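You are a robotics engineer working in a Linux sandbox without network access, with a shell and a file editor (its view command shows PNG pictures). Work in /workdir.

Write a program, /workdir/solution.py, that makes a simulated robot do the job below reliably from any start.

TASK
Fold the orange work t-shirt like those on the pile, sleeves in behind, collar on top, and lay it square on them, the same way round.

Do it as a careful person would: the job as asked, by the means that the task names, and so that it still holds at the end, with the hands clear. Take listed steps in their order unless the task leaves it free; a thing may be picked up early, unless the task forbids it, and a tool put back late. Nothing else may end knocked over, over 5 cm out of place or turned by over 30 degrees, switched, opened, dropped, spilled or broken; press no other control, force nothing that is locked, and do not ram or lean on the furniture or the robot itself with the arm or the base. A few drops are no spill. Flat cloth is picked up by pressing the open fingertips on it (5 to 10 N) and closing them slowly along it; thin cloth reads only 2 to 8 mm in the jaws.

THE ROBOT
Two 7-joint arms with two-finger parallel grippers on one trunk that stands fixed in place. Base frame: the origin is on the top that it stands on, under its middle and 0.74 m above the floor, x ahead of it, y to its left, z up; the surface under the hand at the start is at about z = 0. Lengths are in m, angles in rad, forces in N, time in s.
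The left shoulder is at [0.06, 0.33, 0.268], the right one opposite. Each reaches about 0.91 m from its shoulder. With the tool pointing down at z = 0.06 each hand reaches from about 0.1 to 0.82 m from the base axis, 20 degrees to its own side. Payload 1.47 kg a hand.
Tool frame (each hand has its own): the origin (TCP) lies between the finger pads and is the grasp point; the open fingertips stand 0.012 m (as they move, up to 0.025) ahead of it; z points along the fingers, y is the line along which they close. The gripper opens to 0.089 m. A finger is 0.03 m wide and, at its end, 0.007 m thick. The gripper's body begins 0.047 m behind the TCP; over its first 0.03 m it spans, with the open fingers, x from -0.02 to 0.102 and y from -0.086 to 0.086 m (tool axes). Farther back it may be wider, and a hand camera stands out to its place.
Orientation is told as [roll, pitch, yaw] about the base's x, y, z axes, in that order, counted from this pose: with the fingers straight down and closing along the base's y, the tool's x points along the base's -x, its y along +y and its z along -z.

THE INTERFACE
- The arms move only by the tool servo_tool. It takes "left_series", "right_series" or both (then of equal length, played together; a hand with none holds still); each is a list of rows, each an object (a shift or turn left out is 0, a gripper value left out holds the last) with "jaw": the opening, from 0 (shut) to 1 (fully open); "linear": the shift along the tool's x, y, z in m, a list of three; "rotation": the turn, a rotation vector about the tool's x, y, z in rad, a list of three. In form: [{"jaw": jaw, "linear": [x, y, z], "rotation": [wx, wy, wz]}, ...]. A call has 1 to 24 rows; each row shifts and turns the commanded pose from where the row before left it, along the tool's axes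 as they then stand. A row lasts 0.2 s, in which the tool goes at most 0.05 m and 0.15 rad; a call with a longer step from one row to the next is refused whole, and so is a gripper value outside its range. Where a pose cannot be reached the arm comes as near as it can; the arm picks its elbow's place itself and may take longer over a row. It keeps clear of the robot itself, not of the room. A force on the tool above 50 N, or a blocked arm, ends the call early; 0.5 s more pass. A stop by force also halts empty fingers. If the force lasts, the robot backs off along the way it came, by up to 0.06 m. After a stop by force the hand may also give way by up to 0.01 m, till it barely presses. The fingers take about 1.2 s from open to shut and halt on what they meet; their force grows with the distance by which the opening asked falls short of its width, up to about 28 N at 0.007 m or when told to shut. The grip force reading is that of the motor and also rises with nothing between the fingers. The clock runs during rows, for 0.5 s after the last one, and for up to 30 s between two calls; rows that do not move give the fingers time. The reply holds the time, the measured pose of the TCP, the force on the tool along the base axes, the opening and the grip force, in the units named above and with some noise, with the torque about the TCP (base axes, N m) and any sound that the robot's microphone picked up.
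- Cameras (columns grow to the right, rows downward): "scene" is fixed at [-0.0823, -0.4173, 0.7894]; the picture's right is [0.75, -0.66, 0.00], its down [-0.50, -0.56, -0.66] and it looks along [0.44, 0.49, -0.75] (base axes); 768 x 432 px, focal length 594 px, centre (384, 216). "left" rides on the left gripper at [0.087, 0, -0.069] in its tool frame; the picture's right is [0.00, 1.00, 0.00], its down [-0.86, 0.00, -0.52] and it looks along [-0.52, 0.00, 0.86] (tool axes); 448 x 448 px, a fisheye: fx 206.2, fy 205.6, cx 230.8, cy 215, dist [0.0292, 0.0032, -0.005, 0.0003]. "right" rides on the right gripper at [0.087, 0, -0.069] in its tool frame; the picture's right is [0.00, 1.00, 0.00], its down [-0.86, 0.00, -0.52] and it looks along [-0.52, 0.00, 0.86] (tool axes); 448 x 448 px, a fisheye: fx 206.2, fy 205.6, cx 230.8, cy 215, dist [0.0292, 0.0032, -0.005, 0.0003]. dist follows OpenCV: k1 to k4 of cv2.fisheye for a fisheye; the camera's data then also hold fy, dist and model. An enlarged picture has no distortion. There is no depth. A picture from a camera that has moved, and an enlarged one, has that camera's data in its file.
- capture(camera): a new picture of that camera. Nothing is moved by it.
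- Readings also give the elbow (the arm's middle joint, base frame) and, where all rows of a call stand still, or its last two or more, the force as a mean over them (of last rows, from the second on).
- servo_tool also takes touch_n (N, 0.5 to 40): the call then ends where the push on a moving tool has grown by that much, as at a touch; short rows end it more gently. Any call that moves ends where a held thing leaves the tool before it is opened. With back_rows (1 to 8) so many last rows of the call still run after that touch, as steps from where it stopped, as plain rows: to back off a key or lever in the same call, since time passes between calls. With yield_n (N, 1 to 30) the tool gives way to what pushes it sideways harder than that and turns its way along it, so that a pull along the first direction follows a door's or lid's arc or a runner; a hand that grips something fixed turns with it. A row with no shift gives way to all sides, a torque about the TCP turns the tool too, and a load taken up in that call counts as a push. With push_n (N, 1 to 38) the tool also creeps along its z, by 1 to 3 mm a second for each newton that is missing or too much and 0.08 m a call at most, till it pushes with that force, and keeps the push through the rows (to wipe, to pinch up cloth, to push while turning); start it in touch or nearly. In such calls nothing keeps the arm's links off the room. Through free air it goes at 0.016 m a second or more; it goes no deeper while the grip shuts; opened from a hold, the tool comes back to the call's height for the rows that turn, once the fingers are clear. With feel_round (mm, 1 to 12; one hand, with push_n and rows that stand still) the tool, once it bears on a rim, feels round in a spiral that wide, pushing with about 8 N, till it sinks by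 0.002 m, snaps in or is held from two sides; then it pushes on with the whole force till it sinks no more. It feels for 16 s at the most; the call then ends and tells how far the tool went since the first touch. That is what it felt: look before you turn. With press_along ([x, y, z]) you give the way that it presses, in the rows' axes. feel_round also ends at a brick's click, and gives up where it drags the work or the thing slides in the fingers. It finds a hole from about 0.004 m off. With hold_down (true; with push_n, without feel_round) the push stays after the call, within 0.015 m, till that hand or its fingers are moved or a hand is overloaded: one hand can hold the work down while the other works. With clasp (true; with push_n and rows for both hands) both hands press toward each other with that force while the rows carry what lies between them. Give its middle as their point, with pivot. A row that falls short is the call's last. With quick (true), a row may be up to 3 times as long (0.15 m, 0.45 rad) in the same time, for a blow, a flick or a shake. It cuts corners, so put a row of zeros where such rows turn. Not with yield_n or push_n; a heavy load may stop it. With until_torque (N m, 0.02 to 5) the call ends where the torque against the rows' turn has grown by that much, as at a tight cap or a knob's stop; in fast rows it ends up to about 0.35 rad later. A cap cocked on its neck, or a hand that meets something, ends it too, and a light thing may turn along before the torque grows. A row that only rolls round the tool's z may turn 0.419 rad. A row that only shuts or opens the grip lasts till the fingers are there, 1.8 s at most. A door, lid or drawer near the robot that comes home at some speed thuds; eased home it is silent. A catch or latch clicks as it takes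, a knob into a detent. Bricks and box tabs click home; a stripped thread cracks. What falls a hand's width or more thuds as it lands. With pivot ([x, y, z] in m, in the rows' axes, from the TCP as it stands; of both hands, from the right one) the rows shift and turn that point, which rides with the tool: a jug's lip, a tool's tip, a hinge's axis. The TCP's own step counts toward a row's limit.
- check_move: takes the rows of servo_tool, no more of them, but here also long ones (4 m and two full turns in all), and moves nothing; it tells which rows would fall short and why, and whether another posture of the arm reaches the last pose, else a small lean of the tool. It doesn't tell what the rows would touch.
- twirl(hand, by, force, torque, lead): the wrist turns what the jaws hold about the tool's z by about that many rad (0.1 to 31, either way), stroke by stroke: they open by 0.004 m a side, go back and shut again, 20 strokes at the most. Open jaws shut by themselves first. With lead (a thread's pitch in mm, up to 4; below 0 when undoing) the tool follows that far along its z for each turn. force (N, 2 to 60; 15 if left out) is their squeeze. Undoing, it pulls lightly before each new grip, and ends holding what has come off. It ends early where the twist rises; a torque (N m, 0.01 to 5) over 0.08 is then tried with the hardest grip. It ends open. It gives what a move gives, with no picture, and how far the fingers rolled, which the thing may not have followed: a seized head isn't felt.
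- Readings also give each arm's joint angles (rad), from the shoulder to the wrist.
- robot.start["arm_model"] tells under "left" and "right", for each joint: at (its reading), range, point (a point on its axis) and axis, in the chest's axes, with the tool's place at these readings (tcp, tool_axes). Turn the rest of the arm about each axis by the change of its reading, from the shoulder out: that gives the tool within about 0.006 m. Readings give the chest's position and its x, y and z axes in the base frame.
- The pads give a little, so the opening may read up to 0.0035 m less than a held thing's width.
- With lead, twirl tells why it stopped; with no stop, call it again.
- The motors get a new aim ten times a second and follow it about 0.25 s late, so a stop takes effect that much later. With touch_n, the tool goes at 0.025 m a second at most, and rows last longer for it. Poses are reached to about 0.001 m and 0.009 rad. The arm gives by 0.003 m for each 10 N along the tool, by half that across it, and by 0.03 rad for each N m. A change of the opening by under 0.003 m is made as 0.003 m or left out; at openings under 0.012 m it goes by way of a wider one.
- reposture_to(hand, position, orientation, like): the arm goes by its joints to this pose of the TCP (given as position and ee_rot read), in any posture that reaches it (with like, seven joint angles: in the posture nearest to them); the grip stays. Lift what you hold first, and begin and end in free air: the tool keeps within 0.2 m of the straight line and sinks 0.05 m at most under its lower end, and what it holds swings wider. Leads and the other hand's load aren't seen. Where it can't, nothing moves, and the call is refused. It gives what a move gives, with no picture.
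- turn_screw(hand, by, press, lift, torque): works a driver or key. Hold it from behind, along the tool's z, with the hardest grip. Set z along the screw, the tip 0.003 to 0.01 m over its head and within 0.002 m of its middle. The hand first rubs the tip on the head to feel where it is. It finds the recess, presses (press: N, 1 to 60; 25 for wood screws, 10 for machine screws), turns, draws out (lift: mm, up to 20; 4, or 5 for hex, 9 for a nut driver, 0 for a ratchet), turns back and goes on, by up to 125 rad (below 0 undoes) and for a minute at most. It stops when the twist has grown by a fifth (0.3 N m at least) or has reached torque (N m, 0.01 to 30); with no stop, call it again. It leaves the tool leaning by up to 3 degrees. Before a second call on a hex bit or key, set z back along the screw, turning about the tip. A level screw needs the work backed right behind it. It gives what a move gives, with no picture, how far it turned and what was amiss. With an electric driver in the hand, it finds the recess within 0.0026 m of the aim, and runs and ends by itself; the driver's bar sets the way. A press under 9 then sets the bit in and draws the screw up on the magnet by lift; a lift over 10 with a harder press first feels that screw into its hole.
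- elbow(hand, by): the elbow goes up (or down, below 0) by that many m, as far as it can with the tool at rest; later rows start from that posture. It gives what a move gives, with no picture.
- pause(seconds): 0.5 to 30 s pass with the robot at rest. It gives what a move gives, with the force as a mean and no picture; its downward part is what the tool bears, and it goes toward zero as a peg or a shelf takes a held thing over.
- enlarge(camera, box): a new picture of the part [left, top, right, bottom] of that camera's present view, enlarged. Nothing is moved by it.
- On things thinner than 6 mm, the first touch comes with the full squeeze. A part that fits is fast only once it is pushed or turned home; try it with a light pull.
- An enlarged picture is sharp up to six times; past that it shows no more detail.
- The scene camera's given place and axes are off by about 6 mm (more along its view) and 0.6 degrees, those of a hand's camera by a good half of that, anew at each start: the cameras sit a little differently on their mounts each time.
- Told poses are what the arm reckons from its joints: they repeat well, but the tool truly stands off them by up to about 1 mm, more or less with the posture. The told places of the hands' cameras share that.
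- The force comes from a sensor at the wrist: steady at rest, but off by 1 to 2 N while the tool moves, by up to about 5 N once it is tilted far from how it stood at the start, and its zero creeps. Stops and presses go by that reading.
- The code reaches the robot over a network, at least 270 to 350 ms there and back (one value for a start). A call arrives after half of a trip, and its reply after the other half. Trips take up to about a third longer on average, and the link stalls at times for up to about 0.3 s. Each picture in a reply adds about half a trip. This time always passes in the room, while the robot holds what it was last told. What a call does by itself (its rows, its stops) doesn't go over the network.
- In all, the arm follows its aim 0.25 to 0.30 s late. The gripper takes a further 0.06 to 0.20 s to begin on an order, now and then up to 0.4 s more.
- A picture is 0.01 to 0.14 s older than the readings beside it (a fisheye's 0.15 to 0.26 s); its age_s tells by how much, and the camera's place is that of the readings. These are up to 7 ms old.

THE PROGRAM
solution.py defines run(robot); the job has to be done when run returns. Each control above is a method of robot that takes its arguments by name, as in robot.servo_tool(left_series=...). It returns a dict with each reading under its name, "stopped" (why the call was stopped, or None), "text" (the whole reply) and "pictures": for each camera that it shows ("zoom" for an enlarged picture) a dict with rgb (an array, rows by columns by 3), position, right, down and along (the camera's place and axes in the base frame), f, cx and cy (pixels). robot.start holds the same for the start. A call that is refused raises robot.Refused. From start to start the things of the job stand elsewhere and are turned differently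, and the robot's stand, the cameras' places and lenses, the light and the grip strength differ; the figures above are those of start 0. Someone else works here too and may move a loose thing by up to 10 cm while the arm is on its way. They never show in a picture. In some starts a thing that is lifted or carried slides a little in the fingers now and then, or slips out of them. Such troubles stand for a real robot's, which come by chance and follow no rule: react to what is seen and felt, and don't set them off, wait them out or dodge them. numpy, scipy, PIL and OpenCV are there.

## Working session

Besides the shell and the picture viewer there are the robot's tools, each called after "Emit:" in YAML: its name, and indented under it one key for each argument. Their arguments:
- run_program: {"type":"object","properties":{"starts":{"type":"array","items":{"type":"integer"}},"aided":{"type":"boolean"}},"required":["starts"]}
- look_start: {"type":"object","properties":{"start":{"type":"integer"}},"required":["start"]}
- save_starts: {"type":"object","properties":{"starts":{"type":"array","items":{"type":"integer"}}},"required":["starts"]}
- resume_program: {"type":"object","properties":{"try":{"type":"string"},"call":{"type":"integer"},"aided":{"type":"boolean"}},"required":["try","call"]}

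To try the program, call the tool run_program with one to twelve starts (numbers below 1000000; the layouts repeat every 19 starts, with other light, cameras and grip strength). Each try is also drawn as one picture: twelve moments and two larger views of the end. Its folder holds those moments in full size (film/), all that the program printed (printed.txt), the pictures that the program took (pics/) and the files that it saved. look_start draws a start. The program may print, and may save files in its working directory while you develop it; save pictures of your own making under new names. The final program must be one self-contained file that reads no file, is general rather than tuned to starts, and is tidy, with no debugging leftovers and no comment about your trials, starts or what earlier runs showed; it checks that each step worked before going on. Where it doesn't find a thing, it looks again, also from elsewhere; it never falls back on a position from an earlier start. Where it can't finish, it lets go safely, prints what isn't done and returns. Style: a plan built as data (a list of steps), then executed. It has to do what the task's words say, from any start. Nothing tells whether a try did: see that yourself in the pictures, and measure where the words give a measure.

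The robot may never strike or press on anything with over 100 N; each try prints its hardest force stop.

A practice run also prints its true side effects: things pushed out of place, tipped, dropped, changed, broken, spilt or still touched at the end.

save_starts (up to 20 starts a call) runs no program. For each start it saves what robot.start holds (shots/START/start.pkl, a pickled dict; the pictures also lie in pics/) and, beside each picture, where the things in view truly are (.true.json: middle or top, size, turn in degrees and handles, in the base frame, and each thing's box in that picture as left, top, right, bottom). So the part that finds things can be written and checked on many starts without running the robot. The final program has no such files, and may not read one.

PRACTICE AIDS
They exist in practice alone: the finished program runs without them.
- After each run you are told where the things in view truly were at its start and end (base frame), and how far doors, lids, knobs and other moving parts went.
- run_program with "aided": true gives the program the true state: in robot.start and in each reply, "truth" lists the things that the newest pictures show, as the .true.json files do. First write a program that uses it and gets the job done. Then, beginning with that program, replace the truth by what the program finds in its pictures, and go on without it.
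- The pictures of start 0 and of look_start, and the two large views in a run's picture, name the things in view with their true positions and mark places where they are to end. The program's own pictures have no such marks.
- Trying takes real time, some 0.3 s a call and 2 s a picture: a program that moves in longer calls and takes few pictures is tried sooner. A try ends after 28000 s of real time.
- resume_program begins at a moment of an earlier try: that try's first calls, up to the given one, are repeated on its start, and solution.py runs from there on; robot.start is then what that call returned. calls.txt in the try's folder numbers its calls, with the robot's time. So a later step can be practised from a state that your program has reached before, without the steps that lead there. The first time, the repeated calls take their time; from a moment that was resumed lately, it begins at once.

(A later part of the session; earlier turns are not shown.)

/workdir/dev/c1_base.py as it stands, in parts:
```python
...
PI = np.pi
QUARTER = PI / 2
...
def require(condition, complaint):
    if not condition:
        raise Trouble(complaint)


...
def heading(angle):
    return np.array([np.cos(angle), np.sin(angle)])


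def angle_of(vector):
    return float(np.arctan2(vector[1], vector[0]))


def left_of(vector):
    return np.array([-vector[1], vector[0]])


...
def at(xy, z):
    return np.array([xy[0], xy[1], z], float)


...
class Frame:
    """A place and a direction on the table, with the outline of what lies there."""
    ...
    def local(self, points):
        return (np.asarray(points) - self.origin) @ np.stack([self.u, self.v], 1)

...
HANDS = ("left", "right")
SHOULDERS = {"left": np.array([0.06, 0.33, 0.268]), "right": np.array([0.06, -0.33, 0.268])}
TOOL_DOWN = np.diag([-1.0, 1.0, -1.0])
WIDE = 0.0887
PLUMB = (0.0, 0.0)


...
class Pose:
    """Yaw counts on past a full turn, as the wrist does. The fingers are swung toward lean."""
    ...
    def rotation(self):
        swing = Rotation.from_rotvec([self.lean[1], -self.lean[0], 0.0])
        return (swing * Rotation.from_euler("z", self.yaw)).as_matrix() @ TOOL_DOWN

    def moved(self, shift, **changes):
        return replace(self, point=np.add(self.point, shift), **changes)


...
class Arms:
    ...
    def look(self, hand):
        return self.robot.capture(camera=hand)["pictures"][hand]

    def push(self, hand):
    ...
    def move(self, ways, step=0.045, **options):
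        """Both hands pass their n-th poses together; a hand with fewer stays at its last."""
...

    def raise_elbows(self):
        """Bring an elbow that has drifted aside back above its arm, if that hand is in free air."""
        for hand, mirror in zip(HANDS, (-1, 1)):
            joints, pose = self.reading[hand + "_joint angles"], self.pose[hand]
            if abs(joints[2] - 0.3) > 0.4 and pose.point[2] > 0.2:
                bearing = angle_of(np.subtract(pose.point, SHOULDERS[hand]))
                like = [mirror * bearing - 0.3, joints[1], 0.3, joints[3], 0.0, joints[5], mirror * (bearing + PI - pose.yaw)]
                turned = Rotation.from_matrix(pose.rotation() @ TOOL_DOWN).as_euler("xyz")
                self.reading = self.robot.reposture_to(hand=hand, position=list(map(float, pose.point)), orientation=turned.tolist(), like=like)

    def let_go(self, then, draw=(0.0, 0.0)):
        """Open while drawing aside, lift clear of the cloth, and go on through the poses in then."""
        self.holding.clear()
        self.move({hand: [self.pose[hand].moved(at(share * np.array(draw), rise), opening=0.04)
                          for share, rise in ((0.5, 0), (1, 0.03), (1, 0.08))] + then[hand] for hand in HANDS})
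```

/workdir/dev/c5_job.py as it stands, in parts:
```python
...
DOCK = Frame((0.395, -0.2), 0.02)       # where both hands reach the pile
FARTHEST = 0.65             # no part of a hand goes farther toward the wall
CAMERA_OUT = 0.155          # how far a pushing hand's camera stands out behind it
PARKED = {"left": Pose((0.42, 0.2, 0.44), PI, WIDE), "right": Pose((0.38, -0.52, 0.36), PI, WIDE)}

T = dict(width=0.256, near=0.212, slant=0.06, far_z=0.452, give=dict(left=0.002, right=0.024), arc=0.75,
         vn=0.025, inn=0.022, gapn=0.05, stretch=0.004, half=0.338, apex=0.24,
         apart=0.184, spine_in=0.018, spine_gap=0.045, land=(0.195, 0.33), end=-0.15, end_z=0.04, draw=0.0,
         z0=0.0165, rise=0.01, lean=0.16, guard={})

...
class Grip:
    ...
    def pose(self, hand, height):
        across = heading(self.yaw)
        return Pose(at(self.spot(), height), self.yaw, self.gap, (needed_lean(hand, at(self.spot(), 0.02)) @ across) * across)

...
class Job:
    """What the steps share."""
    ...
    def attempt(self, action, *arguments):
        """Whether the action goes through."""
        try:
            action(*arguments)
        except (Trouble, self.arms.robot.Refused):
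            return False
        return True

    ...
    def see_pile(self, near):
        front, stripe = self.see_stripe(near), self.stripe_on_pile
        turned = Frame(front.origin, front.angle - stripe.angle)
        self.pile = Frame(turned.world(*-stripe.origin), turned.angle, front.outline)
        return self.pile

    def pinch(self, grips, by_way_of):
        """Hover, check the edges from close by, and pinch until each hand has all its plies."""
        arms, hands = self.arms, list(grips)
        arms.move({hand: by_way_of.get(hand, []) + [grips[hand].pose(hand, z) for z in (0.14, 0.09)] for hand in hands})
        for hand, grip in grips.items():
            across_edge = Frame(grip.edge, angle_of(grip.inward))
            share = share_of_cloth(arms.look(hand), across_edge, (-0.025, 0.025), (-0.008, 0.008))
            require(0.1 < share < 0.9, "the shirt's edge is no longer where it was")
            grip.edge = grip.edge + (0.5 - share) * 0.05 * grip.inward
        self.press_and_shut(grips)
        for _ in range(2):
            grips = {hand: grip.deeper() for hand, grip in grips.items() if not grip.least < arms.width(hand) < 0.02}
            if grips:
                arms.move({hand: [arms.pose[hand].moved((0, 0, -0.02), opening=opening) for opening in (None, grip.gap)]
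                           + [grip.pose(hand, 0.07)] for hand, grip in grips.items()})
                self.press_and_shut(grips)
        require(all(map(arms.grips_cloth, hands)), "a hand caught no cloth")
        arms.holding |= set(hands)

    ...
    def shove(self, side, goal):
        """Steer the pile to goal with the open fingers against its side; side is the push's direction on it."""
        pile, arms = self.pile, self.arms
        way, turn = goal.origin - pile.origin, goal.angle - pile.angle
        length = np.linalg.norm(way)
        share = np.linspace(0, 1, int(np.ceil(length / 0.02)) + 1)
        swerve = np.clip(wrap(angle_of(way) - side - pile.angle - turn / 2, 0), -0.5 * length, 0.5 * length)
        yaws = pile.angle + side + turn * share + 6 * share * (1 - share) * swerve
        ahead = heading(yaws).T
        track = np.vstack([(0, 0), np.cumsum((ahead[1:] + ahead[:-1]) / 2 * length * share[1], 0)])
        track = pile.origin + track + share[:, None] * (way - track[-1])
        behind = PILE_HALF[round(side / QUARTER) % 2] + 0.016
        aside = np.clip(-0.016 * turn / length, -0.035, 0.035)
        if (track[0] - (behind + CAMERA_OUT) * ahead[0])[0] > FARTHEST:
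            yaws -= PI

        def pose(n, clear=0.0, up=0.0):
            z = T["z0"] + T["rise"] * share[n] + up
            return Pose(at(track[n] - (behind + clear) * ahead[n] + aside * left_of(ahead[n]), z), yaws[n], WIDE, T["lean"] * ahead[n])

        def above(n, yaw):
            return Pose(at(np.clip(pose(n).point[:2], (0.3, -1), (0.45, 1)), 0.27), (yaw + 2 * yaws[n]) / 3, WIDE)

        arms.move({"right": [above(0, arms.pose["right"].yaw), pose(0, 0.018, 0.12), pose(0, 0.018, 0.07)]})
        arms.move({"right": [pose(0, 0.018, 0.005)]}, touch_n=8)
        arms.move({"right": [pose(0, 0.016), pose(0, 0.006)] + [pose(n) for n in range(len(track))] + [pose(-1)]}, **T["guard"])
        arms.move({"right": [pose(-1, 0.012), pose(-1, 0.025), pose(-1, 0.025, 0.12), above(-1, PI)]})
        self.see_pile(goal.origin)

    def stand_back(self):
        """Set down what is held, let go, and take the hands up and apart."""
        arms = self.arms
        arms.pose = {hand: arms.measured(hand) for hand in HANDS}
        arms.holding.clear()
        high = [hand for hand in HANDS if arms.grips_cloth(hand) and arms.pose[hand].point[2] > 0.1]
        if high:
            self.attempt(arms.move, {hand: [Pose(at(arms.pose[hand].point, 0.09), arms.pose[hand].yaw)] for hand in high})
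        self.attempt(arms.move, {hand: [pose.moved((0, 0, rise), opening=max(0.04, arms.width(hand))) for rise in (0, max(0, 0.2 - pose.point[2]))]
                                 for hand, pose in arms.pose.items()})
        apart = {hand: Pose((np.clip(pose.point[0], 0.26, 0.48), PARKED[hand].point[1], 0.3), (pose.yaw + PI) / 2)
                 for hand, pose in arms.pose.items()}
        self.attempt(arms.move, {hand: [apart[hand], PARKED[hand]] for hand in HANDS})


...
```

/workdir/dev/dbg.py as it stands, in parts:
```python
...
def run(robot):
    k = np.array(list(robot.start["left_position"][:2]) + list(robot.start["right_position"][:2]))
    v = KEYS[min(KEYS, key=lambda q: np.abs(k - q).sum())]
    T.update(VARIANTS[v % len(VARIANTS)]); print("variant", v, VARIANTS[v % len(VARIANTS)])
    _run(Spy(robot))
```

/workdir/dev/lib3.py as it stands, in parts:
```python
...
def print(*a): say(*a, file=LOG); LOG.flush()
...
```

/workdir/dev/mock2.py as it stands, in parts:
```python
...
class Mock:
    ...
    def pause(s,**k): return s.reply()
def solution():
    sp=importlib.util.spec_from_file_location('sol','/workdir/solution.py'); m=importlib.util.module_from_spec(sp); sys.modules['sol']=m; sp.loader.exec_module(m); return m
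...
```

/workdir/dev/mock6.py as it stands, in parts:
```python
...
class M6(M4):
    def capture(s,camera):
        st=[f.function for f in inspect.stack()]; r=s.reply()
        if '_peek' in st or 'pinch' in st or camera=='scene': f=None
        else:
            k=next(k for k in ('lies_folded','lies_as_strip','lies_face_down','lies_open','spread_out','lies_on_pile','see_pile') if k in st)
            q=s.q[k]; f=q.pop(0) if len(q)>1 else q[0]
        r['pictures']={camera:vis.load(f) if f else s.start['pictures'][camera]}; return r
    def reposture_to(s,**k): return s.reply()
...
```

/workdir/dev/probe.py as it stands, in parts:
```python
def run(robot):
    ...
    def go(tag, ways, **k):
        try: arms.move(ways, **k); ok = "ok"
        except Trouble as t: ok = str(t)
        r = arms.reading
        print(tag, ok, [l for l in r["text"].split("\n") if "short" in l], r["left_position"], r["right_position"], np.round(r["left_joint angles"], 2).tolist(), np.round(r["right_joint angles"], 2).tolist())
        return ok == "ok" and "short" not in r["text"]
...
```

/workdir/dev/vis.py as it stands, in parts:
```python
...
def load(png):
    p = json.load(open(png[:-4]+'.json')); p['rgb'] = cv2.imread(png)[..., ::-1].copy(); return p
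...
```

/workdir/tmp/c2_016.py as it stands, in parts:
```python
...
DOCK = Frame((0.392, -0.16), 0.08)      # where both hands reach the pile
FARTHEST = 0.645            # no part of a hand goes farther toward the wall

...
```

Emit:
run_program:
  starts: [14,7,18,6,10,0]
  aided: true

```text
start 14: the program ran to its end; ended at 230 s after 89 calls; force stops 0; side effects: none; picture: runs/028_start14/film.png
truly, at the start (base frame, m): orange work t-shirt middle [0.212, -0.154, 0.017], its own corners (two of the hem, then the upper outer ends) [[0.372, 0.09, 0.002], [-0.014, -0.157, 0.002], [0.416, -0.337, 0.002], [0.218, -0.075, 0.07]], the middle of its top edge [0.255, -0.199, 0.04], 35% lying open; folded orange t-shirt middle [0.246, -0.62, 0.029], turned -85.0 degrees; folded orange t-shirt middle [0.249, -0.611, 0.009], turned -87.0 degrees
truly, at the end (base frame, m): orange work t-shirt middle [0.212, -0.154, 0.017], its own corners (two of the hem, then the upper outer ends) [[0.372, 0.09, 0.002], [-0.014, -0.157, 0.002], [0.416, -0.337, 0.002], [0.218, -0.075, 0.07]], the middle of its top edge [0.255, -0.199, 0.04], 35% lying open; folded orange t-shirt middle [0.245, -0.615, 0.029], turned -86.0 degrees; folded orange t-shirt middle [0.267, -0.605, 0.009], turned -86.0 degrees
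flat slow ['STOP(row 5  the force on the tool chang)', 'dz-0.1 F[0, 0, 0]'] [-0.006, -0.009] 2.0
rise slow ['STOP(row 5  the force on the tool chang)', 'dz-1.9 F[0, 0, 0]'] [-0.01, -0.01] 1.0
rise fast ['dz+3.0 F[-5, 0, 7]', 'dz+3.8 F[3, 0, 4]'] [-0.024, -0.013] -1.0
rise lean0 slow ['STOP(row 8  the force on the tool chang)', 'dz+2.0 F[2, 0, 3]'] [-0.014, -0.008] 0.0
rise lean.3 slow ['STOP(row 5  the force on the tool chang)', 'dz+0.8 F[1, 0, 0]'] [-0.022, -0.01] 0.0

start 7: the program ran to its end; ended at 201 s after 87 calls; force stops 2, the hardest at 50 N; side effects: shirt pile was pushed out of place; picture: runs/028_start7/film.png
truly, at the start (base frame, m): orange work t-shirt middle [0.192, -0.135, 0.017], its own corners (two of the hem, then the upper outer ends) [[0.311, 0.132, 0.002], [-0.031, -0.174, 0.002], [0.423, -0.282, 0.002], [0.186, -0.055, 0.07]], the middle of its top edge [0.242, -0.172, 0.04], 35% lying open; folded orange t-shirt middle [0.229, -0.594, 0.029], turned -82.0 degrees; folded orange t-shirt middle [0.231, -0.582, 0.009], turned -85.0 degrees
truly, at the end (base frame, m): orange work t-shirt middle [0.192, -0.135, 0.017], its own corners (two of the hem, then the upper outer ends) [[0.311, 0.132, 0.002], [-0.031, -0.174, 0.002], [0.423, -0.282, 0.002], [0.186, -0.055, 0.07]], the middle of its top edge [0.242, -0.172, 0.04], 35% lying open; folded orange t-shirt middle [0.391, -0.575, 0.029], turned -88.0 degrees; folded orange t-shirt middle [0.385, -0.566, 0.009], turned -87.0 degrees
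flat slow ['STOP(row 4  the force on the tool chang)'] [-0.005, -0.012] 2.0
rise slow ['STOP(row 5  the force on the tool chang)', 'dz+0.9 F[2, 1, 2]'] [-0.013, -0.015] 1.0
rise fast ['dz+2.5 F[-4, -1, 6]', 'STOP(row 11  the force on the tool pass)'] [0.006, -0.009] 0.0
rise lean0 slow ['STOP(row 3  the force on the tool chang)', 'STOP(row 11  the force on the tool pass)'] [0.006, -0.009] -1.0
rise lean.3 slow ['STOP(row 2  the force on the tool chang)', 'STOP(row 9  the arm was blocked (hand o)'] [0.006, -0.009] -1.0

start 18: the program ran to its end; ended at 202 s after 81 calls; force stops 4, the hardest at 50 N; side effects: shirt pile was pushed out of place; picture: runs/028_start18/film.png
truly, at the start (base frame, m): orange work t-shirt middle [0.218, -0.139, 0.017], its own corners (two of the hem, then the upper outer ends) [[0.374, 0.108, 0.002], [-0.008, -0.146, 0.002], [0.426, -0.318, 0.002], [0.223, -0.06, 0.07]], the middle of its top edge [0.262, -0.183, 0.04], 35% lying open; folded orange t-shirt middle [0.204, -0.596, 0.029], turned -92.0 degrees; folded orange t-shirt middle [0.21, -0.596, 0.009], turned -95.0 degrees
truly, at the end (base frame, m): orange work t-shirt middle [0.218, -0.139, 0.017], its own corners (two of the hem, then the upper outer ends) [[0.374, 0.108, 0.002], [-0.008, -0.146, 0.002], [0.426, -0.318, 0.002], [0.223, -0.06, 0.07]], the middle of its top edge [0.262, -0.183, 0.04], 35% lying open; folded orange t-shirt middle [0.394, -0.591, 0.029], turned -87.0 degrees; folded orange t-shirt middle [0.399, -0.585, 0.009], turned -90.0 degrees
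flat slow ['dz+0.9 F[-1, 0, 0]', 'STOP(row 10  the force on the tool pass)'] [-0.005, -0.006] 3.0
rise slow ['STOP(row 10  the force on the tool pass)'] [-0.005, -0.006] 3.0
rise fast ['STOP(row 10  the force on the tool pass)'] [-0.005, -0.006] 3.0
rise lean0 slow ['STOP(row 11  the force on the tool pass)'] [-0.005, -0.006] 3.0
rise lean.3 slow ['STOP(row 9  the arm was blocked (hand o)'] [-0.005, -0.006] 3.0

start 6: the program ran to its end; ended at 243 s after 88 calls; force stops 0; side effects: none; picture: runs/028_start6/film.png
truly, at the start (base frame, m): orange work t-shirt middle [0.247, -0.148, 0.017], its own corners (two of the hem, then the upper outer ends) [[0.32, 0.134, 0.002], [0.033, -0.224, 0.002], [0.499, -0.256, 0.002], [0.228, -0.071, 0.07]], the middle of its top edge [0.302, -0.177, 0.04], 35% lying open; folded orange t-shirt middle [0.212, -0.672, 0.029], turned -74.0 degrees; folded orange t-shirt middle [0.213, -0.666, 0.009], turned -77.0 degrees
truly, at the end (base frame, m): orange work t-shirt middle [0.247, -0.148, 0.017], its own corners (two of the hem, then the upper outer ends) [[0.32, 0.134, 0.002], [0.033, -0.224, 0.002], [0.499, -0.256, 0.002], [0.228, -0.071, 0.07]], the middle of its top edge [0.302, -0.177, 0.04], 35% lying open; folded orange t-shirt middle [0.208, -0.671, 0.029], turned -75.0 degrees; folded orange t-shirt middle [0.222, -0.667, 0.009], turned -75.0 degrees
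flat slow ['STOP(row 5  the force on the tool chang)', 'dz-1.8 F[2, 1, 2]'] [-0.002, -0.005] 2.0
rise slow ['STOP(row 8  the force on the tool chang)', 'dz+0.9 F[3, 2, 4]'] [-0.01, -0.007] 1.0
rise fast ['dz+2.6 F[-4, -1, 6]', 'dz+3.5 F[4, 1, 5]'] [-0.018, -0.008] 0.0
rise lean0 slow ['STOP(row 10  the force on the tool chan)', 'STOP(row 9  the force on the tool chang)'] [-0.011, -0.003] 1.0
rise lean.3 slow ['STOP(row 5  the force on the tool chang)', 'dz-0.3 F[0, 1, 1]'] [-0.014, -0.004] 0.0

start 10: the program ran to its end; ended at 259 s after 95 calls; force stops 0; side effects: none; picture: runs/028_start10/film.png
truly, at the start (base frame, m): orange work t-shirt middle [0.233, -0.147, 0.017], its own corners (two of the hem, then the upper outer ends) [[0.355, 0.118, 0.002], [0.009, -0.183, 0.002], [0.462, -0.297, 0.002], [0.228, -0.067, 0.07]], the middle of its top edge [0.283, -0.185, 0.04], 35% lying open; folded orange t-shirt middle [0.166, -0.571, 0.029], turned -92.0 degrees; folded orange t-shirt middle [0.171, -0.57, 0.009], turned -95.0 degrees
truly, at the end (base frame, m): orange work t-shirt middle [0.233, -0.147, 0.017], its own corners (two of the hem, then the upper outer ends) [[0.355, 0.118, 0.002], [0.009, -0.183, 0.002], [0.462, -0.297, 0.002], [0.228, -0.067, 0.07]], the middle of its top edge [0.283, -0.185, 0.04], 35% lying open; folded orange t-shirt middle [0.168, -0.568, 0.029], turned -93.0 degrees; folded orange t-shirt middle [0.187, -0.569, 0.009], turned -93.0 degrees
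flat slow ['STOP(row 11  the force on the tool chan)', 'dz+0.5 F[1, -1, 1]'] [-0.011, -0.001] 3.0
rise slow ['STOP(row 7  the force on the tool chang)', 'STOP(row 8  the force on the tool chang)'] [-0.018, -0.001] 1.0
rise fast ['dz+2.7 F[-4, -1, 6]', 'dz+5.1 F[5, 1, 9]'] [-0.033, -0.002] -1.0
rise lean0 slow ['STOP(row 9  the force on the tool chang)', 'dz+1.5 F[2, 0, 2]'] [-0.014, 0.0] 0.0
rise lean.3 slow ['STOP(row 4  the force on the tool chang)'] [-0.019, 0.001] 0.0

start 0: the program ran to its end; ended at 233 s after 91 calls; force stops 0; side effects: none; picture: runs/028_start0/film.png
truly, at the start (base frame, m): orange work t-shirt middle [0.244, -0.136, 0.017], its own corners (two of the hem, then the upper outer ends) [[0.412, 0.103, 0.002], [0.017, -0.131, 0.002], [0.442, -0.325, 0.002], [0.253, -0.057, 0.07]], the middle of its top edge [0.286, -0.182, 0.04], 35% lying open
truly, at the end (base frame, m): orange work t-shirt middle [0.244, -0.136, 0.017], its own corners (two of the hem, then the upper outer ends) [[0.412, 0.103, 0.002], [0.017, -0.131, 0.002], [0.442, -0.325, 0.002], [0.253, -0.057, 0.07]], the middle of its top edge [0.286, -0.182, 0.04], 35% lying open; folded orange t-shirt middle [0.265, -0.59, 0.029], turned -106.0 degrees; folded orange t-shirt middle [0.282, -0.592, 0.009], turned -106.0 degrees
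flat slow ['STOP(row 5  the force on the tool chang)', 'dz+0.3 F[1, -1, 1]'] [-0.007, -0.008] 2.0
rise slow ['STOP(row 5  the force on the tool chang)', 'dz+2.2 F[1, 0, 2]'] [-0.015, -0.004] -1.0
rise fast ['dz+2.2 F[-4, 2, 7]', 'dz+4.5 F[3, 0, 4]'] [-0.026, 0.006] -2.0
rise lean0 slow ['STOP(row 6  the force on the tool chang)', 'dz+1.7 F[2, 0, 2]'] [-0.011, 0.001] 0.0
rise lean.3 slow ['STOP(row 5  the force on the tool chang)'] [-0.017, 0.002] 0.0
```

```bash
cd /workdir; cat > dev/probe2.py <<'E'

def run(robot):
    job = Job(robot); arms = job.arms
    arms.move({"left": [PARKED["left"]], "right": [Pose((0.42, -0.25, 0.3), PI, WIDE)]})
    arms.raise_elbows()
    home = job.see_pile(job.see_pile((0.26, -0.62)).origin)
    f = open("out.txt", "w")
    def push(name, sign, z=0.0165, lean=0.16, turn=0.0, opening=WIDE, mode="go", length=0.10, step=0.02):
        p = job.pile; a = sign * p.u; yaw = p.angle + (0 if sign > 0 else PI) + turn
        def P(d, up=0.0): return Pose(at(p.origin + (d - 0.202) * a, z + up), yaw, opening, lean * a)
        def A(y): return Pose(at(np.clip(P(0).point[:2], (0.3, -1), (0.45, 1)), 0.27), (y + 2 * yaw) / 3, WIDE)
        out = []
        def note():
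            F = arms.reading["right_force"]
            out.append("%+.1f:%.0f,%.0f" % (1000 * (arms.reading["right_position"][2] - z), -np.dot(F[:2], a), F[2]))
        try:
            arms.move({"right": [A(arms.pose["right"].yaw), P(-0.018, 0.12), P(-0.018, 0.05), P(-0.018, 0.02), P(-0.018, 0.008), P(-0.016), P(-0.006)]}); note()
            if mode == "steps":
                for d in np.arange(0, length + 0.001, 0.0125): arms.move({"right": [P(d)]}); note()
                arms.reading = robot.pause(seconds=2); note()
            elif mode == "go":
                arms.move({"right": [P(d) for d in np.arange(0, length + 0.001, step)] + [P(length)]}); note()
            elif mode == "strokes":
                way = []
                for d in np.arange(0.033, length + 0.001, 0.033): way += [P(d - 0.02), P(d), P(d - 0.004), P(d - 0.008)]
                arms.move({"right": way[:-2] + [way[-3]]}); note()
            arms.move({"right": [P(length - 0.012), P(length - 0.025)]}); note()
            arms.move({"right": [P(length - 0.025, 0.12), A(PI)]})
        except Trouble as t:
            out.append("STOP " + str(t)[11:60]); job.stand_back()
        job.see_pile(job.see_pile(p.origin + length * a).origin)
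        t = [x for x in robot.capture(camera="right")["truth"] if "folded" in x["name"]]
        print(name, sign, " ".join(out), "| moved", np.round(p.local(job.pile.origin), 3).tolist(), "%.2f" % (job.pile.angle - p.angle), np.round(np.subtract(t[0]["centre"], t[-1]["centre"])[:2], 3).tolist(), file=f); f.flush()
    for name, v in (("steps", dict(mode="steps")), ("go", {}), ("low", dict(z=0.0148)), ("strokes", dict(mode="strokes")), ("fast", dict(step=0.04, length=0.12)), ("neg", dict(lean=-0.1)),
                    ("back", dict(turn=QUARTER, opening=0.0, z=0.029))):
        arms.raise_elbows()
        push(name, 1, **v)
        if name == "back": v["turn"] = -QUARTER
        push(name, -1, **v)
E
sed '/^PLAN = \[/,$d' dev/c5_job.py > tmp/j.py; cat dev/c1_base.py tmp/j.py dev/probe2.py > solution.py; python3 -c "import ast;ast.parse(open('/workdir/solution.py').read())"
```

```text
(no output)
```

Emit:
run_program:
  starts: [14,18,6,10]
  aided: true

```text
start 14: the program ran to its end; ended at 267 s after 144 calls; force stops 1, the hardest at 50 N; side effects: none; picture: runs/029_start14/film.png
truly, at the start (base frame, m): orange work t-shirt middle [0.212, -0.154, 0.017], its own corners (two of the hem, then the upper outer ends) [[0.372, 0.09, 0.002], [-0.014, -0.157, 0.002], [0.416, -0.337, 0.002], [0.218, -0.075, 0.07]], the middle of its top edge [0.255, -0.199, 0.04], 35% lying open; folded orange t-shirt middle [0.246, -0.62, 0.029], turned -85.0 degrees; folded orange t-shirt middle [0.249, -0.611, 0.009], turned -87.0 degrees
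truly, at the end (base frame, m): orange work t-shirt middle [0.212, -0.154, 0.017], its own corners (two of the hem, then the upper outer ends) [[0.372, 0.09, 0.002], [-0.014, -0.157, 0.002], [0.416, -0.337, 0.002], [0.218, -0.075, 0.07]], the middle of its top edge [0.255, -0.199, 0.04], 35% lying open; folded orange t-shirt middle [0.26, -0.633, 0.029], turned -66.0 degrees; folded orange t-shirt middle [0.27, -0.637, 0.009], turned -67.0 degrees

start 18: the program ran to its end; ended at 252 s after 137 calls; force stops 13, the hardest at 79 N; side effects: shirt pile was pushed out of place; picture: runs/029_start18/film.png
truly, at the start (base frame, m): orange work t-shirt middle [0.218, -0.139, 0.017], its own corners (two of the hem, then the upper outer ends) [[0.374, 0.108, 0.002], [-0.008, -0.146, 0.002], [0.426, -0.318, 0.002], [0.223, -0.06, 0.07]], the middle of its top edge [0.262, -0.183, 0.04], 35% lying open; folded orange t-shirt middle [0.204, -0.596, 0.029], turned -92.0 degrees; folded orange t-shirt middle [0.21, -0.596, 0.009], turned -95.0 degrees
truly, at the end (base frame, m): orange work t-shirt middle [0.218, -0.139, 0.017], its own corners (two of the hem, then the upper outer ends) [[0.374, 0.108, 0.002], [-0.008, -0.146, 0.002], [0.426, -0.318, 0.002], [0.223, -0.06, 0.07]], the middle of its top edge [0.262, -0.183, 0.04], 35% lying open; folded orange t-shirt middle [0.465, -0.558, 0.029], turned -91.0 degrees; folded orange t-shirt middle [0.471, -0.557, 0.009], turned -89.0 degrees

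start 6: the program ran to its end; ended at 271 s after 144 calls; force stops 0; side effects: none; picture: runs/029_start6/film.png
truly, at the start (base frame, m): orange work t-shirt middle [0.247, -0.148, 0.017], its own corners (two of the hem, then the upper outer ends) [[0.32, 0.134, 0.002], [0.033, -0.224, 0.002], [0.499, -0.256, 0.002], [0.228, -0.071, 0.07]], the middle of its top edge [0.302, -0.177, 0.04], 35% lying open; folded orange t-shirt middle [0.212, -0.672, 0.029], turned -74.0 degrees; folded orange t-shirt middle [0.213, -0.666, 0.009], turned -77.0 degrees
truly, at the end (base frame, m): orange work t-shirt middle [0.247, -0.148, 0.017], its own corners (two of the hem, then the upper outer ends) [[0.32, 0.134, 0.002], [0.033, -0.224, 0.002], [0.499, -0.256, 0.002], [0.228, -0.071, 0.07]], the middle of its top edge [0.302, -0.177, 0.04], 35% lying open; folded orange t-shirt middle [0.178, -0.714, 0.029], turned -52.0 degrees; folded orange t-shirt middle [0.184, -0.712, 0.009], turned -53.0 degrees

start 10: the program ran to its end; ended at 271 s after 143 calls; force stops 0; side effects: none; picture: runs/029_start10/film.png
truly, at the start (base frame, m): orange work t-shirt middle [0.233, -0.147, 0.017], its own corners (two of the hem, then the upper outer ends) [[0.355, 0.118, 0.002], [0.009, -0.183, 0.002], [0.462, -0.297, 0.002], [0.228, -0.067, 0.07]], the middle of its top edge [0.283, -0.185, 0.04], 35% lying open; folded orange t-shirt middle [0.166, -0.571, 0.029], turned -92.0 degrees; folded orange t-shirt middle [0.171, -0.57, 0.009], turned -95.0 degrees
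truly, at the end (base frame, m): orange work t-shirt middle [0.233, -0.147, 0.017], its own corners (two of the hem, then the upper outer ends) [[0.355, 0.118, 0.002], [0.009, -0.183, 0.002], [0.462, -0.297, 0.002], [0.228, -0.067, 0.07]], the middle of its top edge [0.283, -0.185, 0.04], 35% lying open; folded orange t-shirt middle [0.207, -0.571, 0.029], turned -70.0 degrees; folded orange t-shirt middle [0.212, -0.575, 0.009], turned -71.0 degrees
```

```bash
cd /workdir; tail -n 30 runs/029*/out.txt
```

```text
==> runs/029_start10/out.txt <==
steps 1 +0.3:1,0 +0.5:1,0 +0.4:1,0 +0.4:1,-0 +0.4:1,0 +0.8:1,1 +0.9:1,1 +0.7:1,1 +1.1:3,3 +1.0:1,0 +0.6:0,0 +0.6:0,0 | moved [0.108, 0.008] 0.05 [-0.006, -0.004]
steps -1 -0.2:-0,0 -0.1:-0,0 +0.1:1,-0 +0.2:1,0 +0.3:1,0 -0.3:2,1 -0.3:1,0 -0.1:1,0 +0.3:1,0 +0.2:1,0 +0.2:0,0 +0.2:-0,0 | moved [-0.095, -0.005] 0.03 [-0.009, -0.005]
go 1 -0.1:-0,0 +0.2:0,0 +0.4:-0,0 | moved [0.103, 0.007] 0.04 [-0.009, -0.008]
go -1 -0.6:0,0 -0.1:0,0 -0.1:-0,0 | moved [-0.097, -0.006] 0.03 [-0.008, -0.009]
low 1 +0.2:0,1 +0.3:3,2 +0.1:-0,-0 | moved [0.103, 0.006] 0.04 [-0.008, -0.012]
low -1 +0.4:1,3 +0.3:3,3 +0.2:-4,6 | moved [-0.095, -0.003] 0.03 [-0.007, -0.01]
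strokes 1 -0.9:0,0 +0.0:1,1 -0.2:0,-0 | moved [0.1, 0.008] 0.03 [-0.007, -0.009]
strokes -1 -1.1:0,1 -1.4:2,1 -1.2:-0,0 | moved [-0.096, -0.006] 0.02 [-0.006, -0.007]
fast 1 -1.5:0,0 -1.0:0,-0 -1.2:0,0 | moved [0.122, 0.007] 0.04 [-0.006, -0.005]
fast -1 -1.3:1,2 -1.5:2,3 -1.4:0,-0 | moved [-0.116, -0.003] 0.03 [-0.005, -0.004]
neg 1 -1.5:-0,-0 -1.0:1,2 -1.4:0,-0 | moved [0.102, 0.007] 0.03 [-0.003, -0.001]
neg -1 -2.2:-0,1 -1.6:2,2 -2.0:0,-0 | moved [-0.099, -0.001] 0.01 [-0.009, 0.0]
back 1 -2.3:0,-0 +7.0:10,19 -1.7:0,-0 | moved [0.095, 0.0] 0.02 [0.005, 0.007]
back -1 -2.5:-0,-0 -2.2:1,0 -2.0:-0,-0 | moved [-0.095, 0.002] -0.01 [-0.005, 0.004]

==> runs/029_start14/out.txt <==
steps 1 +0.7:1,-1 +0.8:2,0 +1.0:2,0 +1.6:3,2 +1.9:3,4 +2.0:4,3 +2.0:3,3 +1.6:3,4 +2.1:4,5 +2.1:3,4 +2.0:3,4 +0.0:0,-0 | moved [0.104, 0.004] 0.02 [-0.003, -0.01]
steps -1 -0.7:-1,-0 -0.2:-0,0 -0.1:1,0 -0.2:1,-0 -0.1:1,0 -0.2:1,0 +0.0:1,1 +0.0:1,0 +0.5:1,1 -0.2:-0,-0 +0.0:-0,0 -0.5:-0,0 | moved [-0.099, -0.004] 0.02 [-0.008, -0.012]
go 1 +0.7:-0,0 +1.4:3,3 +0.1:0,0 | moved [0.1, 0.004] 0.02 [-0.008, -0.013]
go -1 -0.8:-0,0 +0.0:1,1 -0.1:-0,0 | moved [-0.098, -0.005] 0.03 [-0.007, -0.011]
low 1 -0.2:0,0 +0.2:1,0 -0.1:-0,0 | moved [0.1, 0.008] 0.05 [-0.007, -0.008]
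low -1 -0.1:-0,0 -0.1:1,0 -0.2:-0,-0 | moved [-0.097, -0.005] 0.02 [-0.006, -0.007]
strokes 1 -0.4:0,-0 +0.3:2,0 +0.4:0,0 | moved [0.1, 0.006] 0.04 [-0.006, -0.005]
strokes -1 -1.5:-0,0 -1.0:1,0 -0.8:0,-0 | moved [-0.097, -0.005] 0.02 [-0.005, -0.003]
fast 1 -0.5:0,0 -0.4:0,0 -0.7:0,0 | moved [0.121, 0.007] 0.04 [-0.005, 0.001]
fast -1 -0.6:0,0 -1.1:1,0 -1.0:0,0 | moved [-0.118, -0.006] 0.02 [-0.005, 0.002]
neg 1 -1.3:-0,0 -1.2:1,0 -1.5:-0,-0 | moved [0.101, 0.004] 0.03 [-0.002, 0.005]
neg -1 -1.7:0,-0 -0.8:1,0 -1.2:1,-0 | moved [-0.1, -0.0] 0.01 [-0.008, 0.003]
back 1 -0.2:-1,-0 STOP row 7 (right hand): the force on the tool passed  | moved [0.088, -0.001] 0.02 [0.017, 0.016]
back -1 -1.6:0,0 +3.0:5,6 -1.1:-0,1 | moved [-0.095, 0.001] -0.01 [-0.01, 0.004]

==> runs/029_start18/out.txt <==
steps 1 +0.4:1,-0 +0.6:1,0 +0.6:1,-0 +0.7:1,0 +0.7:2,1 +0.7:1,0 +0.7:1,-0 +0.6:1,1 +0.5:2,2 +0.7:1,-0 +0.6:1,0 +0.3:-0,-0 | moved [0.106, 0.007] 0.05 [-0.006, -0.003]
steps -1 STOP row 11 (right hand): the force on the tool passed | moved [0.0, 0.001] 0.00 [-0.006, -0.003]
go 1 +2.2:2,0 STOP row 7 (right hand): the force on the tool passed  | moved [0.095, 0.014] 0.08 [-0.001, -0.009]
go -1 STOP row 8 (right hand): the force on the tool passed  | moved [0.0, 0.001] -0.00 [-0.001, -0.009]
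low 1 +4.6:2,2 STOP row 5 (right hand): the force on the tool passed  | moved [0.05, -0.001] -0.01 [-0.002, -0.008]
low -1 STOP row 8 (right hand): the force on the tool passed  | moved [0.0, -0.0] 0.00 [-0.002, -0.008]
strokes 1 +0.3:2,0 STOP row 3 (right hand): the force on the tool passed  | moved [0.001, 0.008] -0.04 [-0.011, -0.006]
strokes -1 STOP row 8 (right hand): the force on the tool passed  | moved [0.0, 0.0] -0.00 [-0.011, -0.006]
fast 1 +0.1:0,0 STOP row 3 (right hand): the force on the tool passed  | moved [0.002, 0.003] -0.01 [-0.01, -0.004]
fast -1 STOP row 8 (right hand): the force on the tool passed  | moved [-0.0, 0.0] -0.00 [-0.01, -0.004]
neg 1 +0.3:0,0 STOP row 4 (right hand): the force on the tool passed  | moved [0.002, 0.001] -0.01 [-0.008, -0.003]
neg -1 STOP row 8 (right hand): the force on the tool passed  | moved [0.0, 0.0] 0.00 [-0.008, -0.003]
back 1 +0.3:0,0 STOP row 4 (right hand): the force on the tool passed  | moved [0.002, 0.002] -0.03 [-0.006, -0.001]
back -1 STOP row 13 (right hand): the force on the tool passed | moved [0.0, -0.0] -0.00 [-0.006, -0.001]

==> runs/029_start6/out.txt <==
steps 1 -0.3:0,0 +0.7:2,1 +0.9:2,2 +0.7:2,1 +0.7:1,0 +0.7:1,0 +0.7:1,0 +1.0:1,2 +0.3:1,1 +0.3:1,-0 +0.3:0,0 +0.1:-0,0 | moved [0.102, 0.008] 0.05 [0.0, -0.003]
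steps -1 -0.5:-0,0 +0.0:-0,0 +0.1:1,0 +0.2:1,-0 -0.1:1,1 -0.7:1,0 -0.6:1,0 -0.6:1,0 -0.7:1,0 +0.1:1,1 +0.0:0,0 -0.6:-0,0 | moved [-0.102, -0.006] 0.03 [-0.004, -0.001]
go 1 -0.5:0,0 -0.5:0,0 -0.7:-0,0 | moved [0.096, 0.008] 0.04 [-0.005, 0.002]
go -1 -0.5:-0,0 -1.2:1,0 -1.2:-0,0 | moved [-0.103, -0.007] 0.03 [-0.003, 0.004]
low 1 +0.1:2,3 +0.2:3,4 +0.1:-3,5 | moved [0.095, 0.008] 0.04 [-0.004, 0.003]
low -1 +0.4:1,3 +0.1:3,3 +0.1:-3,4 | moved [-0.102, -0.005] 0.03 [-0.002, 0.002]
strokes 1 -0.4:-0,0 -0.5:1,0 -0.1:-0,0 | moved [0.095, 0.007] 0.04 [-0.002, 0.001]
strokes -1 -0.3:-0,0 +0.3:2,1 -0.2:0,0 | moved [-0.102, -0.007] 0.03 [-0.002, 0.001]
fast 1 +0.0:-0,0 -0.3:2,1 -0.4:-0,0 | moved [0.115, 0.008] 0.04 [-0.001, 0.001]
fast -1 -0.7:0,0 +0.0:2,2 +0.0:0,0 | moved [-0.122, -0.006] 0.02 [0.0, 0.001]
neg 1 -1.0:0,0 -0.1:1,1 -0.4:-0,0 | moved [0.097, 0.004] 0.03 [0.002, 0.002]
neg -1 -0.3:0,0 +0.1:3,4 -0.6:0,0 | moved [-0.106, -0.001] 0.01 [-0.003, -0.002]
back 1 -0.2:-0,1 +10.7:9,16 -0.9:-1,0 | moved [0.086, -0.001] 0.01 [0.011, 0.011]
back -1 -0.6:0,0 +3.2:5,8 -1.2:0,0 | moved [-0.1, -0.002] -0.00 [-0.006, -0.002]
```

```bash
cd /workdir; python3 - <<'E'
s=open('dev/c1_base.py').read()
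s=s.replace('''        return self.robot.capture(camera=hand)["pictures"][hand]
''','''        self.reading = self.robot.capture(camera=hand)
        return self.reading["pictures"][hand]

    def settle(self, hand):
        """Rows are relative and their errors add up: take the hand's height anew from the reading."""
        height = self.reading[hand + "_position"][2] - GIVE * self.push(hand)
        self.pose[hand] = replace(self.pose[hand], point=at(self.pose[hand].point, height))
''').replace("PLUMB = (0.0, 0.0)\n","GIVE = 0.0003               # how far the arm yields to each newton\n")
old=s[s.index("    def raise_elbows"):s.index("    def let_go")]
new='''    def raise_elbows(self, swings=(0.3, 0.3)):
        """Bring the elbows, which drift aside, back above their arms."""
        for hand, mirror, swing in zip(HANDS, (-1, 1), swings):
            joints, pose = self.reading[hand + "_joint angles"], self.pose[hand]
            if abs(joints[2] - swing) > 0.08 and pose.point[2] > 0.2:
                bearing = angle_of(np.subtract(pose.point, SHOULDERS[hand]))
                like = [mirror * bearing - swing, joints[1], swing, joints[3], 0.0, joints[5], mirror * (bearing + PI - pose.yaw)]
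                turned = Rotation.from_matrix(pose.rotation() @ TOOL_DOWN).as_euler("xyz")
                self.reading = self.robot.reposture_to(hand=hand, position=list(map(float, pose.point)), orientation=turned.tolist(), like=like)

'''
s=s.replace(old,new); open('dev/c1_base.py','w').write(s)
s=open('dev/c5_job.py').read()
old=s[s.index("        if (track[0] - (behind + CAMERA_OUT)"):s.index("    def stand_back")]
new='''        start = track[0] - (behind + 0.018) * ahead[0]
        require(start[0] - 0.09 * ahead[0][0] < FARTHEST, "there is no room for the hand behind the pile")
        if start[0] - 0.18 * ahead[0][0] > FARTHEST:
            yaws -= PI

        def pose(n, clear=0.0, up=0.0):
            place = track[n] - (behind + clear) * ahead[n] + aside * left_of(ahead[n])
            return Pose(at(place, T["z0"] + up), yaws[n], WIDE, T["lean"] * ahead[n])

        def above(n, yaw):
            return Pose(at(np.clip(pose(n).point[:2], (0.3, -1), (0.45, 1)), 0.27), (yaw + 2 * yaws[n]) / 3, WIDE)

        arms.move({"right": [above(0, arms.pose["right"].yaw), pose(0, 0.018, 0.12), pose(0, 0.018, 0.07)]})
        arms.move({"right": [pose(0, 0.018, 0.007)]}, touch_n=8)
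        stations = [pose(0, 0.016), pose(0, 0.006)] + [pose(n) for n in range(len(track))]
        for piece in np.array_split(stations, -(-len(stations) // 8)):
            arms.settle("right")
            arms.move({"right": list(piece)})
            require(arms.push("right") < 15, "the pile does not slide")
        arms.move({"right": [pose(-1, 0.012), pose(-1, 0.025, 0.003), pose(-1, 0.025, 0.12), above(-1, PI)]})
        self.see_pile(goal.origin)

'''
s=s.replace(old,new).replace("z0=0.0165, rise=0.01, lean=0.16, guard={})","z0=0.0148, lean=0.1)")
s=s.replace("CAMERA_OUT = 0.155          # how far a pushing hand's camera stands out behind it\n","").replace("FARTHEST = 0.65 ","FARTHEST = 0.64 ")
s=s.replace('''            grip.edge = grip.edge + (0.5 - share) * 0.05 * grip.inward
''','''            grip.edge = grip.edge + (0.5 - share) * 0.05 * grip.inward
            arms.settle(hand)
''')
open('dev/c5_job.py','w').write(s)
E
grep -h "SEEN see_pile" runs/026_start{0,6,12,15,16,9,10,8}/log.txt | cut -c1-50 | paste - - - - - - - | head; 
cat > dev/probe2.py <<'E'

def run(robot):
    job = Job(robot); arms = job.arms
    f = open("out.txt", "w")
    def rep(*a):
        r = arms.reading; print(*a, [l for l in r["text"].split("\n") if "short" in l], np.round(r["left_joint angles"][:4], 2).tolist(), np.round(r["right_joint angles"][:4], 2).tolist(), file=f); f.flush()
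    def go(tag, ways, **k):
        try: arms.move(ways, **k); ok = "ok"
        except Trouble as t: ok = str(t)[:70]
        if tag or ok != "ok": rep(tag, ok)
    arms.move({"left": [PARKED["left"]], "right": [Pose((0.42, -0.25, 0.3), PI, WIDE)]})
    arms.raise_elbows()
    home = job.home = job.see_pile(job.see_pile((0.26, -0.62)).origin)
    move = arms.move; out = []
    def spy(w, **k):
        try: move(w, **k)
        except Trouble as t: out.append("STOP(%s)" % str(t)[11:58]); raise
        if w.get("right") and w["right"][-1].point[2] < 0.03: out.append("%.1f:%s" % (1000 * arms.reading["right_position"][2], [round(v) for v in arms.reading["right_force"]]))
    arms.move = spy
    for n in range(3):
        arms.raise_elbows(); pile = job.pile; del out[:]
        angle = np.clip(0, pile.angle - 0.1, pile.angle + 0.1); way = heading((pile.angle + angle) / 2)
        for side, goal in ((0, Frame(pile.origin + (0.31 - pile.origin[0]) / way[0] * way, angle)), (PI, home)):
            if not job.attempt(job.shove, side, goal):
                out.append("FAILED"); job.stand_back(); job.see_pile(job.see_pile(job.pile.origin).origin)
        t = [x for x in robot.capture(camera="right")["truth"] if "folded" in x["name"]]
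        print(*out, np.round(np.subtract(t[0]["centre"], t[-1]["centre"])[:2], 3).tolist(), t[0]["yaw"] - t[-1]["yaw"], np.round(home.local(job.pile.origin), 3), "%.2f" % (job.pile.angle - home.angle), file=f)
    arms.move = move
    x = (0.21, 0.235, 0.26)[int(abs(robot.start["left_position"][0]) * 10000) % 3]
    for swing in (0.4, 0.25, 0.1, -0.05, -0.2, -0.4):
        go("", {"left": [Pose((0.43, 0.08, 0.44), PI, WIDE)], "right": [Pose((0.32, -0.42, 0.25), 2.3)]})
        arms.raise_elbows((0.3, swing)); rep("== x", x, "swing", swing)
        yaw = PI - 0.04
        def Q(y, z, dx=0, lean=None): return {"left": [Pose((x + 0.21 + dx, y - 0.008, z), yaw, 0.004, lean)], "right": [Pose((x + dx, y, z), yaw, 0.004)]}
        go("", {"left": [Pose((0.48, 0.05, 0.26), yaw)], "right": [Pose((0.26, -0.34, 0.22), yaw)]}); go("", Q(-0.22, 0.14, -0.015)); go("", Q(-0.22, 0.09, -0.015))
        go("drag", Q(-0.315, 0.085, -0.025), step=0.03)
        ways = [Q(-0.315 + 0.655 * s, z, -0.025 * (1 - s), (-0.15, 0) if s > 0.5 else None) for s, z in ((0.12, 0.10), (0.42, 0.24), (0.6, 0.24), (0.93, 0.08), (1, 0.055))]
        go("fold", {h: sum((w[h] for w in ways), []) for h in HANDS}, step=0.035)
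        go("", {"left": [Pose((0.50, 0.3, 0.26), PI)], "right": [arms.pose["right"].moved((0, 0, 0.08)), Pose((0.24, 0.0, 0.2), yaw), Pose((0.42, -0.25, 0.3), PI)]})
E
sed '/^PLAN = \[/,$d' dev/c5_job.py > tmp/j.py; cat dev/c1_base.py tmp/j.py dev/probe2.py > solution.py; python3 -c "import ast;ast.parse(open('/workdir/solution.py').read())"; python3 - <<'E'
import pickle
for s in range(19):
    try: S=pickle.load(open('/workdir/shots/%d/start.pkl'%s,'rb')); print(s,int(abs(S["left_position"][0])*10000)%3,end='; ')
    except Exception as e: print(s,'-',end='; ')
E
```

```text
SEEN see_pile [0.265, -0.588] -16.0 deg box [-0.17	SEEN see_pile [0.266, -0.587] -15.9 deg box [-0.17	SEEN see_pile [0.384, -0.596] -0.8 deg box [-0.171	SEEN see_pile [0.392, -0.198] 2.8 deg box [-0.171,	SEEN see_pile [0.291, -0.59] -15.3 deg box [-0.19,	SEEN see_pile [0.267, -0.586] -16.1 deg box [-0.18	SEEN see_pile [0.267, -0.587] -16.0 deg box [-0.18
SEEN see_pile [0.21, -0.675] 16.4 deg box [-0.171,	SEEN see_pile [0.21, -0.674] 16.3 deg box [-0.172,	SEEN see_pile [0.379, -0.619] 16.6 deg box [-0.185	SEEN see_pile [0.406, -0.204] -1.2 deg box [-0.186	SEEN see_pile [0.291, -0.65] 4.4 deg box [-0.193, 	SEEN see_pile [0.208, -0.672] 15.1 deg box [-0.193	SEEN see_pile [0.208, -0.671] 15.1 deg box [-0.193
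SEEN see_pile [0.285, -0.667] -8.3 deg box [-0.172	SEEN see_pile [0.284, -0.666] -8.3 deg box [-0.172	SEEN see_pile [0.381, -0.661] 3.3 deg box [-0.172,	SEEN see_pile [0.393, -0.201] 2.6 deg box [-0.172,	SEEN see_pile [0.294, -0.669] -8.1 deg box [-0.176	SEEN see_pile [0.294, -0.668] -8.1 deg box [-0.176	SEEN see_pile [0.262, -0.649] 4.3 deg box [-0.171,
SEEN see_pile [0.263, -0.649] 4.3 deg box [-0.171,	SEEN see_pile [0.38, -0.655] -3.9 deg box [-0.171,	SEEN see_pile [0.39, -0.199] 3.0 deg box [-0.172, 	SEEN see_pile [0.3, -0.641] 5.2 deg box [-0.192, -	SEEN see_pile [0.265, -0.647] 3.8 deg box [-0.194,	SEEN see_pile [0.265, -0.648] 3.8 deg box [-0.194,	SEEN see_pile [0.316, -0.626] 7.6 deg box [-0.171,
SEEN see_pile [0.316, -0.625] 7.6 deg box [-0.17, 	SEEN see_pile [0.388, -0.616] 2.3 deg box [-0.171,	SEEN see_pile [0.39, -0.197] 2.7 deg box [-0.171, 	SEEN see_pile [0.326, -0.621] 7.6 deg box [-0.177,	SEEN see_pile [0.327, -0.622] 7.6 deg box [-0.177,	SEEN see_pile [0.263, -0.692] 5.9 deg box [-0.171,	SEEN see_pile [0.264, -0.693] 5.9 deg box [-0.17, 
SEEN see_pile [0.383, -0.689] -0.2 deg box [-0.171	SEEN see_pile [0.393, -0.203] 2.6 deg box [-0.171,	SEEN see_pile [0.298, -0.687] 6.2 deg box [-0.188,	SEEN see_pile [0.266, -0.693] 5.6 deg box [-0.188,	SEEN see_pile [0.266, -0.693] 5.6 deg box [-0.188,	SEEN see_pile [0.171, -0.576] -1.6 deg box [-0.17,	SEEN see_pile [0.17, -0.576] -1.6 deg box [-0.171,
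SEEN see_pile [0.39, -0.571] 2.0 deg box [-0.172, 	SEEN see_pile [0.39, -0.204] 3.6 deg box [-0.172, 	SEEN see_pile [0.305, -0.581] -0.5 deg box [-0.18,	SEEN see_pile [0.174, -0.579] -0.9 deg box [-0.182	SEEN see_pile [0.174, -0.579] -0.8 deg box [-0.182	SEEN see_pile [0.245, -0.674] -14.3 deg box [-0.16	SEEN see_pile [0.244, -0.675] -14.2 deg box [-0.17
SEEN see_pile [0.378, -0.695] -4.5 deg box [-0.181	SEEN see_pile [0.389, -0.189] 4.8 deg box [-0.18, 	SEEN see_pile [0.293, -0.678] -11.9 deg box [-0.18	SEEN see_pile [0.239, -0.675] -13.6 deg box [-0.18	SEEN see_pile [0.239, -0.675] -13.7 deg box [-0.18		
0 0; 1 1; 2 1; 3 0; 4 1; 5 0; 6 1; 7 0; 8 1; 9 0; 10 1; 11 0; 12 0; 13 2; 14 0; 15 1; 16 0; 17 1; 18 0; 
```

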